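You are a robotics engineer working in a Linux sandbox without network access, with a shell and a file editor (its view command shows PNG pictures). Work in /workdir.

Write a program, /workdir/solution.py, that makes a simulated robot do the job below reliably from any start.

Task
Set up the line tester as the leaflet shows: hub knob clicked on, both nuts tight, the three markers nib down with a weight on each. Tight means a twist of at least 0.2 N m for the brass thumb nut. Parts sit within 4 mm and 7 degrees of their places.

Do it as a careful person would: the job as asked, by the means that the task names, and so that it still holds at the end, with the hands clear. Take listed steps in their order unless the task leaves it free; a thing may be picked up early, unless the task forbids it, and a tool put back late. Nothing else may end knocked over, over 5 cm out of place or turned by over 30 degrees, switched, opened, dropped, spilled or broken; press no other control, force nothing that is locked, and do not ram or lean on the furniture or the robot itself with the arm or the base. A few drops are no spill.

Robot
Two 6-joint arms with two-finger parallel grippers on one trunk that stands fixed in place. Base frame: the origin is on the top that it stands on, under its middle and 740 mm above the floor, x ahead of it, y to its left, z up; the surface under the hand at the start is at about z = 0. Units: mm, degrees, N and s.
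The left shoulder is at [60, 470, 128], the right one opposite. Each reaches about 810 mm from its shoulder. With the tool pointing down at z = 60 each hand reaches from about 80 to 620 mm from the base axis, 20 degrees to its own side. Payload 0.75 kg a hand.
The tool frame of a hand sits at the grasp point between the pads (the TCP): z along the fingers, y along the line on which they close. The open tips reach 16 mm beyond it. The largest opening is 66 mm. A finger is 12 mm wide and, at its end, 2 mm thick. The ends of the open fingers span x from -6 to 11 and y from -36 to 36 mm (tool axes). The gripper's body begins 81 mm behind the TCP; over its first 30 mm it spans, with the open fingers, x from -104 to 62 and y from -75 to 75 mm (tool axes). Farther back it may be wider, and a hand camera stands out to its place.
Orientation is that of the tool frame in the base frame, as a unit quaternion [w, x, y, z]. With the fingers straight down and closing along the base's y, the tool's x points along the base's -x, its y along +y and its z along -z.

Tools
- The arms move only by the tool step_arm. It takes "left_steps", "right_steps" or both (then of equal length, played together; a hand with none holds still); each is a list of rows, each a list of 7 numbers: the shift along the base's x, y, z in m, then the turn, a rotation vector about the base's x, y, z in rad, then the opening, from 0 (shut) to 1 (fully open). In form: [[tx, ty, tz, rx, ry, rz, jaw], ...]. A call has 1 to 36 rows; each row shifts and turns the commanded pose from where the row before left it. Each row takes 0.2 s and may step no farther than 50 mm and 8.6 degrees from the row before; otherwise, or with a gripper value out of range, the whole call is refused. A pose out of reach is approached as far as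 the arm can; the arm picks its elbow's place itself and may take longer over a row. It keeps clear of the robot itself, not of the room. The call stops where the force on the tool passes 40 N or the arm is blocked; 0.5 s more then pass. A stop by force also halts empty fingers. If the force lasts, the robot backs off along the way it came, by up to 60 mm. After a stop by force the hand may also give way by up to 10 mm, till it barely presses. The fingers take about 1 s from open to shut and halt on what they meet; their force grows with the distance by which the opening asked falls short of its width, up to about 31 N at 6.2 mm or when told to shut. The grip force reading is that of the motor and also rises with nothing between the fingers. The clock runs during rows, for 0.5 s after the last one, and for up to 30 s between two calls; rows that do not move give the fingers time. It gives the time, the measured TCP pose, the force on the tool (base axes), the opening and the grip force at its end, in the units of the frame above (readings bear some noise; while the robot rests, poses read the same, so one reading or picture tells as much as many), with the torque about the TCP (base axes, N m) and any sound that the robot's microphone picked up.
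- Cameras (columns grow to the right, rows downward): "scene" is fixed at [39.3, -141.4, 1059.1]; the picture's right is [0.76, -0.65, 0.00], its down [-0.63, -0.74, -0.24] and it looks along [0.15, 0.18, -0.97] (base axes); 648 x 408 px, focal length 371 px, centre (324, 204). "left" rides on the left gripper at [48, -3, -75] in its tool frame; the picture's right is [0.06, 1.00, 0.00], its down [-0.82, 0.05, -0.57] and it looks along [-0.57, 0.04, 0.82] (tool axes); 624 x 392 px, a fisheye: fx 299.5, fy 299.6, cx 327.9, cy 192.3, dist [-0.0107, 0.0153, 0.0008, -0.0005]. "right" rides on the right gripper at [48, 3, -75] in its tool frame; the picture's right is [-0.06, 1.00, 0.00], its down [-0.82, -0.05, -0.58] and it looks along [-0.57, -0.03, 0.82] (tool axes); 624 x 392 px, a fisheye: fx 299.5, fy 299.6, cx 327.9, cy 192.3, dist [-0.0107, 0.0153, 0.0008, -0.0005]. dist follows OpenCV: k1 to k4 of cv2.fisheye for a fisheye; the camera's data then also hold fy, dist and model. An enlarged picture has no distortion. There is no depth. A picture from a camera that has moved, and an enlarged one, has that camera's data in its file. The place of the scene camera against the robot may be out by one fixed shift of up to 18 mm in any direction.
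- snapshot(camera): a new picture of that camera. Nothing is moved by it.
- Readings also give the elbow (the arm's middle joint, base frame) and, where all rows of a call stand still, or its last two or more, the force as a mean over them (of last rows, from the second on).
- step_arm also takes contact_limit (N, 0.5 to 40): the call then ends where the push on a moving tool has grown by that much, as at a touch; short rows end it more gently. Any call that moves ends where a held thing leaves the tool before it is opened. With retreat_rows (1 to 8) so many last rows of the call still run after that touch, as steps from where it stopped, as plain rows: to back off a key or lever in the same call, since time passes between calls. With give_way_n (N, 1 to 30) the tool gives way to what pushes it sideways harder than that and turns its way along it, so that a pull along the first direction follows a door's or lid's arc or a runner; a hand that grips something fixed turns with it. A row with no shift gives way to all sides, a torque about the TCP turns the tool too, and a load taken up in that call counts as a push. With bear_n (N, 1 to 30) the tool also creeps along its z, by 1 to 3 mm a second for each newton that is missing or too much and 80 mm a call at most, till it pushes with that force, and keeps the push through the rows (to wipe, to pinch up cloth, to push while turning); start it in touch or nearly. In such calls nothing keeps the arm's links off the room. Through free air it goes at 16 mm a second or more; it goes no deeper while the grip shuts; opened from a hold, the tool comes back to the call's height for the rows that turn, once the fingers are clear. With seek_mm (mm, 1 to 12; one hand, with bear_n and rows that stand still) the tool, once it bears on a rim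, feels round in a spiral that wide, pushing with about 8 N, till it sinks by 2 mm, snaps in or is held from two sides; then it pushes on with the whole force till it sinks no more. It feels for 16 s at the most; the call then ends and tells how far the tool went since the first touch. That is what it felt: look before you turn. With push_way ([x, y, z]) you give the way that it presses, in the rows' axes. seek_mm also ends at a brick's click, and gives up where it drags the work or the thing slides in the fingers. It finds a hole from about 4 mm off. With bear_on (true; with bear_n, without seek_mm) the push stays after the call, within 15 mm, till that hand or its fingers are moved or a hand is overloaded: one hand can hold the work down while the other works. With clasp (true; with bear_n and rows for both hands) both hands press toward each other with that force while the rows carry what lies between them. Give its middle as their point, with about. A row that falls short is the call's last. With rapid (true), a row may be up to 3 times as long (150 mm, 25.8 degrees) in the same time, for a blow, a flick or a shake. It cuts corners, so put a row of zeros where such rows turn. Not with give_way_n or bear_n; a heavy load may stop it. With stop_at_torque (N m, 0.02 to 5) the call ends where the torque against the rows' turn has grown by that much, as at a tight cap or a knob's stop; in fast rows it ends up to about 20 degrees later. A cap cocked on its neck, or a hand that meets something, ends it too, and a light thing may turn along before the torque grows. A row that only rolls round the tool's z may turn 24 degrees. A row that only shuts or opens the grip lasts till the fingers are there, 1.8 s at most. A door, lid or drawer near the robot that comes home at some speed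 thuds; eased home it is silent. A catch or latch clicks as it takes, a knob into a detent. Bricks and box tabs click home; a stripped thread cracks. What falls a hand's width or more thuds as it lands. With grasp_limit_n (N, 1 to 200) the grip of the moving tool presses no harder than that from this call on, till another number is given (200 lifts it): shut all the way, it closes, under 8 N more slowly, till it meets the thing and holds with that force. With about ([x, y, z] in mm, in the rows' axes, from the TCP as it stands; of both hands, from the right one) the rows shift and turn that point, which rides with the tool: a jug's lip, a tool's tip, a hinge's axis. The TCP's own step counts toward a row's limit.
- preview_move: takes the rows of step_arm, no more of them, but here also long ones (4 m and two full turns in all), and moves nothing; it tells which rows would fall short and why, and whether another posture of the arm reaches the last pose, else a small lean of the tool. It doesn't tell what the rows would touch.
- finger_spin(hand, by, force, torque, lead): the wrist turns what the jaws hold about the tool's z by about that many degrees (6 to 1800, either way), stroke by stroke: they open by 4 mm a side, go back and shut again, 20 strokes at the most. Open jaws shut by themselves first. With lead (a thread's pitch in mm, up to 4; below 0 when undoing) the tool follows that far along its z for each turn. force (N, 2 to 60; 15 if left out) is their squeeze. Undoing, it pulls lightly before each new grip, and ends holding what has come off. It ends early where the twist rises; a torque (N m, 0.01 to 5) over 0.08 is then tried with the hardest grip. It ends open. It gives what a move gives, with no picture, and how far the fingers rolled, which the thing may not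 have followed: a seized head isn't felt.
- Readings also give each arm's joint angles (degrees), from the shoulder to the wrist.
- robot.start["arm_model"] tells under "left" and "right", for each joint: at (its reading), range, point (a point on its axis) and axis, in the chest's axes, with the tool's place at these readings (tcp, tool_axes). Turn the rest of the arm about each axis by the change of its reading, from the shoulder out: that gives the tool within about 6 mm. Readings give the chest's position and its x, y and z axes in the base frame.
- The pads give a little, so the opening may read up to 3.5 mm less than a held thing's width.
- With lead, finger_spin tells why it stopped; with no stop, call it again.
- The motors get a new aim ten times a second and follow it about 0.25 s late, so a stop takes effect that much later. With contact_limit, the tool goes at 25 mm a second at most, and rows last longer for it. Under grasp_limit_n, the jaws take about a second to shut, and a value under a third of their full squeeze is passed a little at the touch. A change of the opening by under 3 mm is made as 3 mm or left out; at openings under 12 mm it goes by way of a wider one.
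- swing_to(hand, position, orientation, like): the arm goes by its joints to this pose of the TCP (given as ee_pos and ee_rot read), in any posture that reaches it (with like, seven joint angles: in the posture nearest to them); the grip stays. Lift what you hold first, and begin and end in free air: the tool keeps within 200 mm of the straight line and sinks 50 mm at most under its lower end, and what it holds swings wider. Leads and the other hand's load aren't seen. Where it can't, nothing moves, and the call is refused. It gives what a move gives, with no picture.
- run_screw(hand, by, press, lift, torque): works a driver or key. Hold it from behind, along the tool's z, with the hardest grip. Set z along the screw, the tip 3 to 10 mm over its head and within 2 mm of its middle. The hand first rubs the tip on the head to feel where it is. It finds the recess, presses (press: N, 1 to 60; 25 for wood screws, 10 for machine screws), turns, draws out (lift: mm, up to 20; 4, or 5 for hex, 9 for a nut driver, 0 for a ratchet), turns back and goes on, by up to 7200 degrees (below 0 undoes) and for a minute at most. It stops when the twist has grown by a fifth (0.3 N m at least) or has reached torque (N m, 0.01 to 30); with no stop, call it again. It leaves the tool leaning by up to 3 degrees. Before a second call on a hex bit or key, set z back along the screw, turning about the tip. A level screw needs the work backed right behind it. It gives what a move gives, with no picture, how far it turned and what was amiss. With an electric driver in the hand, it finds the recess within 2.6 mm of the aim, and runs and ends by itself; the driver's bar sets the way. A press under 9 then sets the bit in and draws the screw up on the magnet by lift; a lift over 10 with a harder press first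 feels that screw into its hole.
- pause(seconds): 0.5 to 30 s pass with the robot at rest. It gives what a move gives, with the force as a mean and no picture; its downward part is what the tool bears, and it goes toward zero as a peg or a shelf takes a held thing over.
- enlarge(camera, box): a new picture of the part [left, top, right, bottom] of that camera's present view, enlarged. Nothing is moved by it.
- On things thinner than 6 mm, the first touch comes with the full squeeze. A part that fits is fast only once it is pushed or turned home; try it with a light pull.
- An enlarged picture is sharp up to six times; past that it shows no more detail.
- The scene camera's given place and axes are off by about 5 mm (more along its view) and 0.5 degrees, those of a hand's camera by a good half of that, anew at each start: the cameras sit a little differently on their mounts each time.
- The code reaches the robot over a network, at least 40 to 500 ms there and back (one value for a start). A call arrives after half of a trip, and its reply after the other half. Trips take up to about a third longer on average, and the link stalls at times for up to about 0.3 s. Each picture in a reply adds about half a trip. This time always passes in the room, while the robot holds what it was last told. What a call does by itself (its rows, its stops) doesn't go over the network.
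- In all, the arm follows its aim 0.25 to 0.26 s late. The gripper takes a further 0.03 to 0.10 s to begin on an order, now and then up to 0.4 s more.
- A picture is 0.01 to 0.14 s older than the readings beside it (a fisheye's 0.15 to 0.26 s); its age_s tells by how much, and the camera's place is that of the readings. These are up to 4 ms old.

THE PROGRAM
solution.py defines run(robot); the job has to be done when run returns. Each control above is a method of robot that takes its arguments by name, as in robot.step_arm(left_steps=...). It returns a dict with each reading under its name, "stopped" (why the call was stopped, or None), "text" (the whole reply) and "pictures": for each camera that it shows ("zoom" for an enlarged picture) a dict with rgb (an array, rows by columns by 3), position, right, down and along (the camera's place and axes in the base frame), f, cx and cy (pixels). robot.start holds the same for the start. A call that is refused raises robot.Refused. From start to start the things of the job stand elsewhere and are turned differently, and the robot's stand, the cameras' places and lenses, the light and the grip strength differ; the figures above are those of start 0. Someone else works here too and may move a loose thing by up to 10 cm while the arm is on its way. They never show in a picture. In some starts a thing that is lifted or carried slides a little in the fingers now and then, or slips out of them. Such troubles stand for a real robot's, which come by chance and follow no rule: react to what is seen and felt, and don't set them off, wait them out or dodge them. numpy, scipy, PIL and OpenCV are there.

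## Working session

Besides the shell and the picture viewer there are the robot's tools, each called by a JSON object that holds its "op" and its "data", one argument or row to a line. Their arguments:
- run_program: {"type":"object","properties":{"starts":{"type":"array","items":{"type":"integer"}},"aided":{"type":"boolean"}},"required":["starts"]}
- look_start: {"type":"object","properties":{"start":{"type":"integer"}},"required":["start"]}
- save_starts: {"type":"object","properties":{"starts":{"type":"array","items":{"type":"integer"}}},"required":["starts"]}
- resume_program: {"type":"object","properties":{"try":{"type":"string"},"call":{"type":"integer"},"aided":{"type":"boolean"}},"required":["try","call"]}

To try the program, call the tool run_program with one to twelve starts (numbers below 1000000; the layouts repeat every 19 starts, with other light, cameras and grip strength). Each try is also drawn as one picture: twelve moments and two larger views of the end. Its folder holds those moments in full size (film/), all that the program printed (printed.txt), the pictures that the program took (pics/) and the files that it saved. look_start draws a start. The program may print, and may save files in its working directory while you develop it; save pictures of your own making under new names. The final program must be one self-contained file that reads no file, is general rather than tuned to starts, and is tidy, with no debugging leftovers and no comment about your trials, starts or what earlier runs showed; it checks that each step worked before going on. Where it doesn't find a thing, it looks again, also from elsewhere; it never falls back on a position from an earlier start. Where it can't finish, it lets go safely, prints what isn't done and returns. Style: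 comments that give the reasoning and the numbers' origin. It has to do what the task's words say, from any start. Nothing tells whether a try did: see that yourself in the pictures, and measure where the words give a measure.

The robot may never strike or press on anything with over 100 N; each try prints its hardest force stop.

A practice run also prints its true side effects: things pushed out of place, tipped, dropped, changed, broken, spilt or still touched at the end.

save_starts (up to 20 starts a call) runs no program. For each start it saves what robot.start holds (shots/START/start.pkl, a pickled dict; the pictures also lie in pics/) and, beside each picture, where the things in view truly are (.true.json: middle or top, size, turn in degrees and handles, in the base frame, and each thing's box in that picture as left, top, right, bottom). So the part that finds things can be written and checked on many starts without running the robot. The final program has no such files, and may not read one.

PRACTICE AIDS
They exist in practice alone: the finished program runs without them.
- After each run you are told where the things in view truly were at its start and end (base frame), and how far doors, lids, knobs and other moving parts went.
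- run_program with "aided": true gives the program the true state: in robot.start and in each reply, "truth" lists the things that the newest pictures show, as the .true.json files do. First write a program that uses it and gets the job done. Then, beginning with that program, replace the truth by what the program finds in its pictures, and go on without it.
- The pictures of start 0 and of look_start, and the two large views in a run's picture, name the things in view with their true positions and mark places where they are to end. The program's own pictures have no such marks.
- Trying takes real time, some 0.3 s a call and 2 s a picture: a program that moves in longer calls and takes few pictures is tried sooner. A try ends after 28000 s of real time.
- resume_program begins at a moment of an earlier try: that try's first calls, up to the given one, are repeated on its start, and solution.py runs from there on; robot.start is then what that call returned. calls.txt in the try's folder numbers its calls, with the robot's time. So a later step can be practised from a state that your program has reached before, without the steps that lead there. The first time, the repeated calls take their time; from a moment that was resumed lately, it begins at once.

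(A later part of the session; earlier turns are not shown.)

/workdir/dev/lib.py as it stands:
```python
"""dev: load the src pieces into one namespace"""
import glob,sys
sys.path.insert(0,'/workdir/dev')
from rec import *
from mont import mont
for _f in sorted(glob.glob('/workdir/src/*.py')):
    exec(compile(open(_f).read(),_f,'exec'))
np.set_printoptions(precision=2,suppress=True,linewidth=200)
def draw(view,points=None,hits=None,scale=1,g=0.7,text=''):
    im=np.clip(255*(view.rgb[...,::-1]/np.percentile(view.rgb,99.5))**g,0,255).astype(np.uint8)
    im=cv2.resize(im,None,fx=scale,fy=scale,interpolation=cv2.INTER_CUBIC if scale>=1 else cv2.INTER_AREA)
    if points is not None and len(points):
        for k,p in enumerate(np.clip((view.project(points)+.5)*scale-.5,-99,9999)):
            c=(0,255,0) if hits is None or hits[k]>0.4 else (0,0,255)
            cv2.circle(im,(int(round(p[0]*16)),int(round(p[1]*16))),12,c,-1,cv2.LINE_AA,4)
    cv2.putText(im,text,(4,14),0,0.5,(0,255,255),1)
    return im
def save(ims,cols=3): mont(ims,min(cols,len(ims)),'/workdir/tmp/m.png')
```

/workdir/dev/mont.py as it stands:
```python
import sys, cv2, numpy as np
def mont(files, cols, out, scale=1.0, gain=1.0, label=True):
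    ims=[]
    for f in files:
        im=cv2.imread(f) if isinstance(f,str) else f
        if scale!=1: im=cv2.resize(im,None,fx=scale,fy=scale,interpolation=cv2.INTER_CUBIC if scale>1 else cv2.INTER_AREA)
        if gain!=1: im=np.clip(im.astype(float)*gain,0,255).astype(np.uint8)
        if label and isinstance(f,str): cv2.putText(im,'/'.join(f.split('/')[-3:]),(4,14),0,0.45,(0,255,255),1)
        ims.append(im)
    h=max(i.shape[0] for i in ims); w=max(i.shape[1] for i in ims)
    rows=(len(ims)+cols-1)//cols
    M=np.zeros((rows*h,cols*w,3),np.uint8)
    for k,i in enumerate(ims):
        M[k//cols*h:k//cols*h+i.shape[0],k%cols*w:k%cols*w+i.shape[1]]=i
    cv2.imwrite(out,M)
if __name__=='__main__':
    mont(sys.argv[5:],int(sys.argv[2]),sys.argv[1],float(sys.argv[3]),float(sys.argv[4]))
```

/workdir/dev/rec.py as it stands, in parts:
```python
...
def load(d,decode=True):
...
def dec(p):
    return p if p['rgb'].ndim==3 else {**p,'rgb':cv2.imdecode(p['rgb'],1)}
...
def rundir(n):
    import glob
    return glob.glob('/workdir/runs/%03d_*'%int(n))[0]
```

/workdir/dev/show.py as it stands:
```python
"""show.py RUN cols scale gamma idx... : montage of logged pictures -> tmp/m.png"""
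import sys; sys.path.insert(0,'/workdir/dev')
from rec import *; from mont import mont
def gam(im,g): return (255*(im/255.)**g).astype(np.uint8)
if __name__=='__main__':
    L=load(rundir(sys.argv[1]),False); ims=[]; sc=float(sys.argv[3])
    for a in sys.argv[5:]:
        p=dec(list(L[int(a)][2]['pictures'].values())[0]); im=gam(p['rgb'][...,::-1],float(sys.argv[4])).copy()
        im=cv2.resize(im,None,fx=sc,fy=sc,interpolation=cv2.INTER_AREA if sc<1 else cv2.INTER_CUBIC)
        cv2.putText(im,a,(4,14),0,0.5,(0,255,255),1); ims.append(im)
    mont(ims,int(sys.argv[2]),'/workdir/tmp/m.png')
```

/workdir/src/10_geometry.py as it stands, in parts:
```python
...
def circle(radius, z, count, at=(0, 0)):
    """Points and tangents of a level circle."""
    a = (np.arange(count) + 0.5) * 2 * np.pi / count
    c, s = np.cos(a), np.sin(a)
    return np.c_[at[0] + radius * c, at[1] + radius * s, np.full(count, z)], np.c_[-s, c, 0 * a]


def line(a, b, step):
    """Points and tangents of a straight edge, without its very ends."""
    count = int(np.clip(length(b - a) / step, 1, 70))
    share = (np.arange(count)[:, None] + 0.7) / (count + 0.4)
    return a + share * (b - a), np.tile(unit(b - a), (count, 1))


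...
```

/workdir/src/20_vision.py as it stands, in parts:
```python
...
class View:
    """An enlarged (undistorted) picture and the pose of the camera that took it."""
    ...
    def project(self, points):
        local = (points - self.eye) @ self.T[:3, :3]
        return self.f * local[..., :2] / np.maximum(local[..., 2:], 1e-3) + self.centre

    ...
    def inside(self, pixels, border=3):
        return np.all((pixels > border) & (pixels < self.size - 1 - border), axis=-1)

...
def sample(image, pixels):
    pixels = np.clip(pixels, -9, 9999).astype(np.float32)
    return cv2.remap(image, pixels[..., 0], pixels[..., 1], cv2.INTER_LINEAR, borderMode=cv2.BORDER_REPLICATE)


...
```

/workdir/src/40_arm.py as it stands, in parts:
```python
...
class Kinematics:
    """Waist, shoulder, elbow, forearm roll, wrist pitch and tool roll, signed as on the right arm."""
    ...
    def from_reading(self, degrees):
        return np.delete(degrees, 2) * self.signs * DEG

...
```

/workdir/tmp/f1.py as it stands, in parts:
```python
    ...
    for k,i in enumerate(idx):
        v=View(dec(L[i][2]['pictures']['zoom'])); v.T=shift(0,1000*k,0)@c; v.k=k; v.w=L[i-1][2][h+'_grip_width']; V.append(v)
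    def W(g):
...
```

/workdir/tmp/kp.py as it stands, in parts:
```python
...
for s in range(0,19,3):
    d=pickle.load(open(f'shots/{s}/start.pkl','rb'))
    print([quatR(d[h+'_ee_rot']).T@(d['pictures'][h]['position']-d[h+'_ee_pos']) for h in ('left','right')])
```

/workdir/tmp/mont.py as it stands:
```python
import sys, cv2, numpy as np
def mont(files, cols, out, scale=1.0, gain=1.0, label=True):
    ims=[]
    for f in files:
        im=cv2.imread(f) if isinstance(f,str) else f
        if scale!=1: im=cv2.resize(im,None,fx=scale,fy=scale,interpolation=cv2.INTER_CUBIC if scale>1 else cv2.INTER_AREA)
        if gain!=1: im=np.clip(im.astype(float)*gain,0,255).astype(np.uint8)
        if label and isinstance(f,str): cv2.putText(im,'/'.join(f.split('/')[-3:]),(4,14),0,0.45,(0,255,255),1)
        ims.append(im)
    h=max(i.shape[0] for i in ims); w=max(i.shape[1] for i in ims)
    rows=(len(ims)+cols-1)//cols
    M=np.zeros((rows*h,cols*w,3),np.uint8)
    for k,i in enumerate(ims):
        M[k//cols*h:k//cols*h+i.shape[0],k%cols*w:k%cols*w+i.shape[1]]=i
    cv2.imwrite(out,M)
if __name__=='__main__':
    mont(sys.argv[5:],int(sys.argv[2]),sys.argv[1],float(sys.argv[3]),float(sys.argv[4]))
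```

```bash
cd /workdir && python dev/show.py 6 5 0.5 0.7 57 59 65 71 77 83 95 101 107 120 152 164 170 176 182 188 194 200 35 47
```

```text
(no output)
```

View /workdir/tmp/m.png

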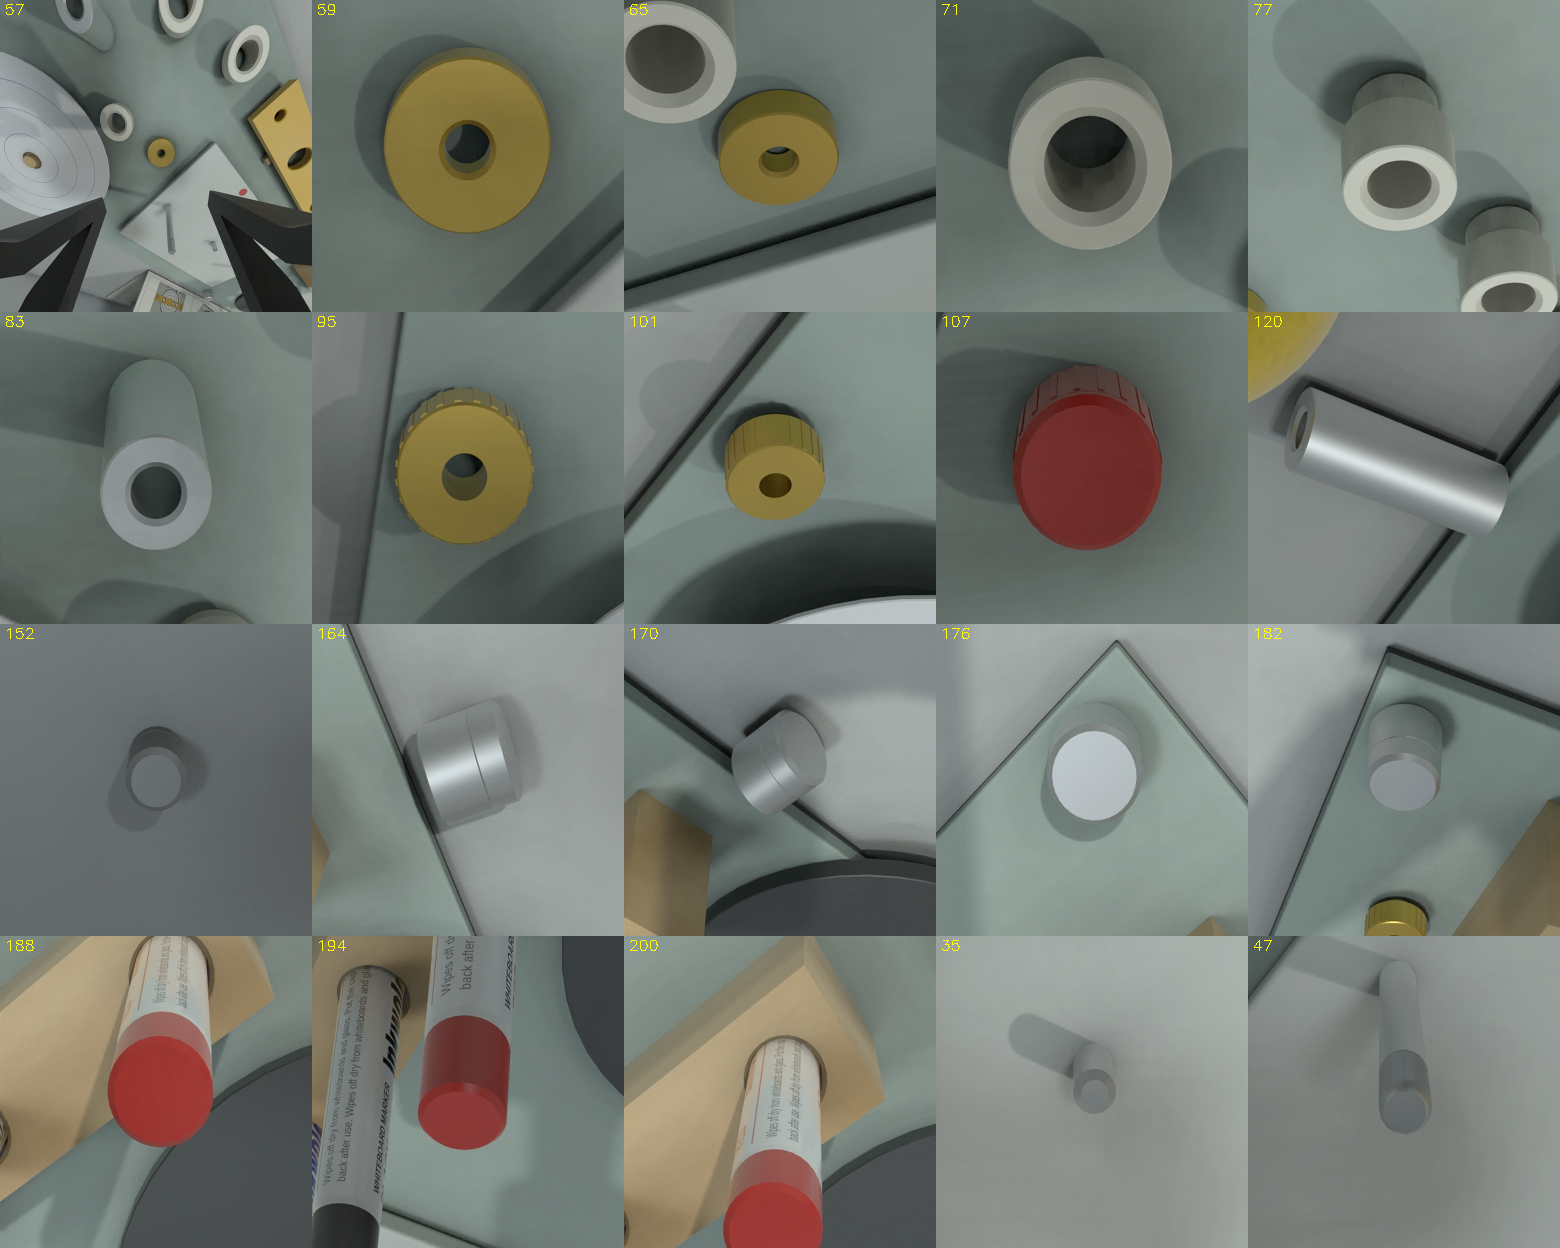

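```bash
cd /workdir && cat > tmp/o1.py <<'E'
import sys; sys.path.insert(0,'/workdir/dev')
from lib import *
ims=[]
for s in range(19):
    st=pickle.load(open(f'shots/{s}/start.pkl','rb')); v=View(st['pictures']['scene'])
    y0=-30 if s in (0,1,2,3,5,10,11,12,13,14) else 70
    xs=np.arange(780,0,-3.6); ys=np.arange(680,-720,-3.6)+y0
    P=np.stack([*np.meshgrid(xs,ys,indexing='ij'),np.zeros((len(xs),len(ys)))],-1)
    im=sample(v.rgb,v.project(P))[...,::-1]; im=np.clip(255*(im/np.percentile(im,99))**.7,0,255).astype(np.uint8).copy(); cv2.putText(im,str(s),(4,14),0,.5,(0,255,255)); ims.append(im)
save(ims,4)
E
python tmp/o1.py
```

```text
(no output)
```

View /workdir/tmp/m.png

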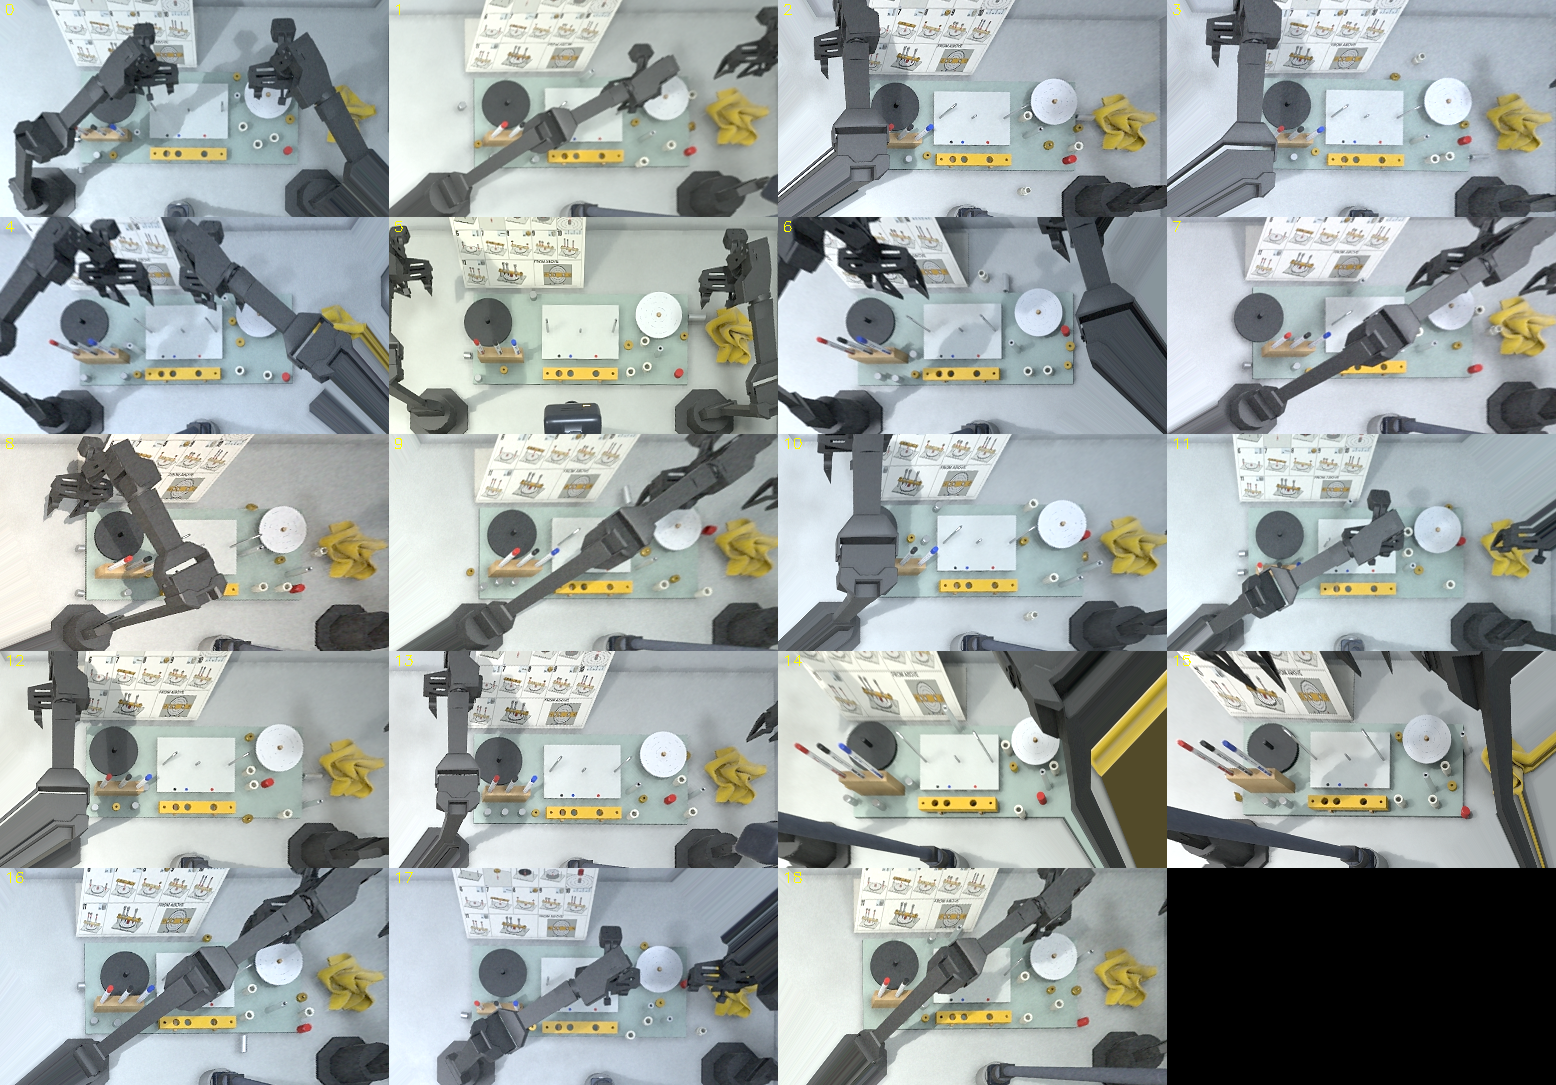

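```bash
cd /workdir && cat > tmp/o2.py <<'E'
import sys; sys.path.insert(0,'/workdir/dev')
from lib import *
for s in range(19):
    st=pickle.load(open(f'shots/{s}/start.pkl','rb')); o=[]
    for h in ('left','right'):
        K=Kinematics(st,h); o+=[np.round(st[h+'_ee_pos']).astype(int),np.round(K.from_reading(st[h+'_joint angles'])/DEG).astype(int)]
    p=st['pictures']['scene']; print(s,*o,np.round(p['position']).astype(int),int(p['f']),p['rgb'].shape,p.get('dist'))
print(K.limits/DEG)
print({k:v for k,v in st.items() if k not in('pictures','arm_model','text')})
E
python tmp/o2.py; python dev/show.py 6 4 0.62 0.6 112 118 130 142
```

```text
0 [350  42 220] [-56  40  31   0 110 -56] [ 316 -274  299] [ 38  -5  82   0 104  37] [  39 -141 1059] 370 (408, 648, 3) None
1 [287  24 220] [-63  33  43   0 105 -63] [ 380 -338  222] [22 -2 94  0 89 22] [-328  881 1438] 560 (408, 648, 3) None
2 [395 471 202] [ 0 -4 99  0 85  0] [ 278 -313  333] [ 36 -14  84   0 110  36] [-71 581 885] 495 (408, 648, 3) None
3 [396 470 256] [ 0 -4 89  0 96  0] [ 352 -387  261] [ 16 -10  95   0  96  16] [-18 564 901] 453 (408, 648, 3) None
4 [341  85 220] [-54  26  55   0 100 -54] [ 312 -165  251] [50  8 76  0 97 50] [ -97 -386  932] 417 (408, 648, 3) None
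5 [395 470 203] [ 0 -4 99  0 85  0] [ 289 -384  340] [ 20 -17  86   0 112  20] [-268   14 1389] 560 (408, 648, 3) None
6 [346  66 220] [-55  31  46   0 104 -54] [ 426 -374  242] [15  4 82  0 95 15] [ -89 -454  834] 453 (408, 648, 3) None
7 [330 124 270] [-52  19  56   0 106 -52] [ 313 -162  283] [ 50  10  67   0 104  50] [-136  926 1063] 560 (408, 648, 3) None
8 [379 643 207] [28  2 92  0 88 28] [ 319 -270  282] [ 38  -5  85   0 100  38] [-101 1088 1053] 560 (408, 648, 3) None
9 [340  91 220] [-54  24  57   0  99 -53] [ 354 -219  222] [40  6 84  0 91 40] [-212  925 1010] 560 (408, 648, 3) None
10 [396 470 251] [ 0 -4 90  0 94  0] [ 258 -368  256] [ 27 -25 109   0  97  27] [-111  585  852] 440 (408, 648, 3) None
11 [288  18 220] [-63  35  40   0 106 -63] [ 275 -316  318] [ 36 -15  89   0 107  36] [  83  276 1034] 416 (408, 648, 3) None
12 [395 470 203] [ 0 -4 99  0 85  0] [ 330 -349  311] [ 24 -10  85   0 106  24] [-32 511 938] 406 (408, 648, 3) None
13 [396 470 259] [ 0 -4 88  0 96  0] [ 330 -415  263] [ 12 -15  99   0  96  11] [-291  586 1223] 560 (408, 648, 3) None
14 [395 470 203] [ 0 -4 99  0 85  0] [ 275 -314  342] [ 36 -14  82   0 112  36] [-314 -553  664] 560 (408, 648, 3) None
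15 [339  98 221] [-53  23  60   0  98 -53] [ 289 -203  280] [ 49   0  80   0 101  49] [-286 -504  653] 533 (408, 648, 3) None
16 [348  57 221] [-55  34  41   0 106 -55] [ 338 -245  273] [ 39   1  80   0 100  39] [-69 611 828] 409 (408, 648, 3) None
17 [282  57 273] [-62  28  42   0 112 -61] [ 286 -207  293] [ 49   0  78   0 103  49] [  77  226 1067] 385 (408, 648, 3) None
18 [345  68 220] [-55  30  47   0 103 -54] [ 381 -344  272] [22 -2 84  0 99 21] [-301  680 1116] 560 (408, 648, 3) None
[[-175.  175.]
 [-104.   70.]
 [   2.  178.]
 [-175.  175.]
 [-105.  126.]
 [-175.  175.]]
{'stopped': None, 'time': 0.0, 'left_ee_pos': [345.3, 68.5, 220.4], 'left_ee_rot': [-0.005, 0.003, 1.0, 0.007], 'left_wrist_force': [0.3, 0.1, -0.5], 'left_ft_torque': [0.01, -0.02, 0.0], 'left_grip_width': 66.0, 'left_grip_force': 0.0, 'left_joint angles': [54.6, 30.4, 0.0, 47.4, 0.0, 103.3, 54.2], 'left_elbow': [176.9, 305.1, 356.9], 'right_ee_pos': [380.6, -343.6, 272.1], 'right_ee_rot': [-0.007, -0.002, 1.0, -0.004], 'right_wrist_force': [-0.2, -0.3, 0.3], 'right_ft_torque': [-0.02, 0.04, -0.01], 'right_grip_width': 66.0, 'right_grip_force': 0.0, 'right_joint angles': [21.6, -1.7, 0.0, 83.7, -0.1, 99.0, 21.3], 'right_elbow': [106.9, -451.0, 430.1], 'chest position': [-0.1, -0.0, 128.0], 'chest axes': [[1.0, 0.0004, 0.0], [-0.0004, 1.0, 0.0], [0.0, 0.0, 1.0]]}
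```

View /workdir/tmp/m.png

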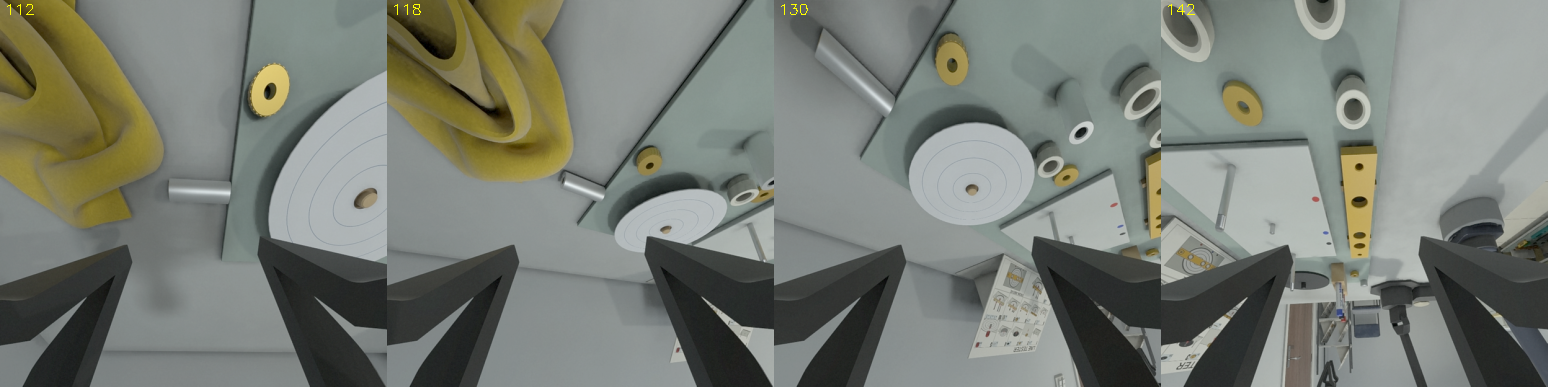

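```bash
cd /workdir && cat > tmp/o3.py <<'E'
import sys; sys.path.insert(0,'/workdir/dev')
from lib import *
L=load(rundir(6),False)
def V(i):
    v=View(dec(L[i][2]['pictures']['zoom'])); v.T=L[i+1][2][1]; return v
vs=[V(i) for i in (93,99,105,112,118,124)]
xs=np.arange(180,480,3.); ys=np.arange(-430,-720,-3.)
best=np.full((len(xs),len(ys)),-9.); H=best*0
for z in range(0,110,2):
    P=np.stack([*np.meshgrid(xs,ys,indexing='ij'),np.full((len(xs),len(ys)),z)],-1)
    I=[];ok=[];bad=0
    for v in vs:
        px=v.project(P); c=sample(v.rgb,px); g=np.log(c.mean(2)+3); g=g-cv2.GaussianBlur(g,(0,0),3); ins=v.inside(px); yel=c[...,1]>1.5*c[...,2]
        I.append(g/np.sqrt(cv2.GaussianBlur(g*g,(0,0),3)+1e-4)); ok.append(ins&yel); bad=bad+(ins&~yel&(c.mean(2)>60))
    I=np.array(I)*ok; n=np.sum(ok,0); s=cv2.GaussianBlur((I.sum(0)**2-(I**2).sum(0))/np.maximum(n*(n-1),2),(0,0),2.5)-9*(bad>0)
    H[s>best]=z; best=np.maximum(best,s)
H[best<.45]=-1
print('    ',ys[::5].astype(int)+30)
for i in range(0,len(xs),6): print('%4d'%(xs[i]-359),' '.join('%4d'%h for h in H[i,::5]))
def tri(obs):
    A=0;b=0
    for v,p in obs:
        d=v.ray(p); M=np.eye(3)-np.outer(d,d); A=A+M; b=b+M@v.eye
    return np.linalg.solve(A,b)
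def on(v,p,z=0): d=v.ray(p); return v.eye+d*(z-v.eye[2])/d[2]
v=V(142); print('mast',[on(v,np.array([x-1161,y])/.62) for x,y in ((1440,222),(1470,198),(1498,208))])
ims=[]
for s in (5,13,4):
    st=pickle.load(open(f'shots/{s}/start.pkl','rb')); v=View(st['pictures']['scene']); y0=70 if s==4 else -30
    pts=np.array([[168,-15,0],[168,408,0],[300,408,270],[300,-15,270]])+[359,y0,0]
    ims.append(draw(v,np.vstack([line(pts[k-1]*1.,pts[k]*1.,10)[0] for k in range(4)]+[circle(45,0,30)[0]])))
save(ims)
E
python tmp/o3.py
```

```text
     [-400 -415 -430 -445 -460 -475 -490 -505 -520 -535 -550 -565 -580 -595 -610 -625 -640 -655 -670 -685]
-179   -1   -1   -1   -1   -1   -1   -1   -1   -1   -1   -1   -1   -1   -1   -1   -1   -1   -1   -1   -1
-161   -1   -1   -1   -1   -1   -1   -1   -1   -1   -1   -1   -1   -1   -1   -1   -1   -1   -1   -1   -1
-143   -1   -1   -1   -1   -1   -1   -1   -1   -1   -1   -1   -1   -1   -1   -1   -1   -1   -1   -1   -1
-125   -1   -1   -1   -1   -1   -1   -1   -1   -1   -1   -1   -1   -1   -1   -1   -1   -1   -1   -1   -1
-107   -1   -1   -1   -1   -1   -1   -1   -1   -1   -1   -1   -1   -1   -1   -1   -1   -1   -1   -1   -1
 -89   -1   -1   -1   -1   -1   -1   -1   -1   -1   -1   -1   -1   -1   -1   -1   -1   -1   -1   -1   -1
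 -71   -1   -1   -1   -1   -1   -1   -1   -1   -1   -1   -1   -1   -1   -1   -1   -1   -1   -1   -1   -1
 -53   -1   -1   -1   -1   -1   -1   -1   -1   -1   -1   -1   -1   -1   -1   -1   -1   -1   -1   -1   -1
 -35   -1   -1   -1   -1   -1   -1   -1   32   -1   -1   -1   -1   -1   -1   -1   -1   -1   -1   -1   -1
 -17   -1   -1   -1   -1   -1   -1   -1   -1   -1   48   -1   -1   -1   -1   -1   -1   -1   -1   -1   -1
   1   -1   -1   -1   -1   -1   -1   -1   -1   -1   -1   -1   -1   -1   -1   -1   -1   -1   -1   -1   -1
  19   -1   -1   -1   -1   -1   -1   34   -1   -1   -1   -1   -1   -1   -1   -1   -1   -1   -1   -1   -1
  37   -1   -1   -1   -1   -1   -1   -1   -1   -1   -1   -1   -1   -1   -1   -1   -1   -1   -1   -1   -1
  55   -1   -1   -1   -1   -1   -1   -1   -1   -1   -1   -1   -1   -1   -1   -1   -1   -1   -1   -1   -1
  73   -1   -1   -1   -1   -1   -1   -1   -1   -1   -1   -1   -1   -1   -1   -1   -1   -1   -1   -1   -1
  91   -1   -1   -1   -1   -1   -1   -1   -1   -1   -1   -1   -1   -1   -1   -1   -1   -1   -1   -1   -1
 109   -1   -1   -1   -1   -1   -1   -1   -1   -1   -1   -1   -1   -1   -1   -1   -1   -1   -1   -1   -1
mast [array([43.25, 18.16,  0.  ]), array([ 17.38, -47.17,   0.  ]), array([-50.83, -17.55,   0.  ])]
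```

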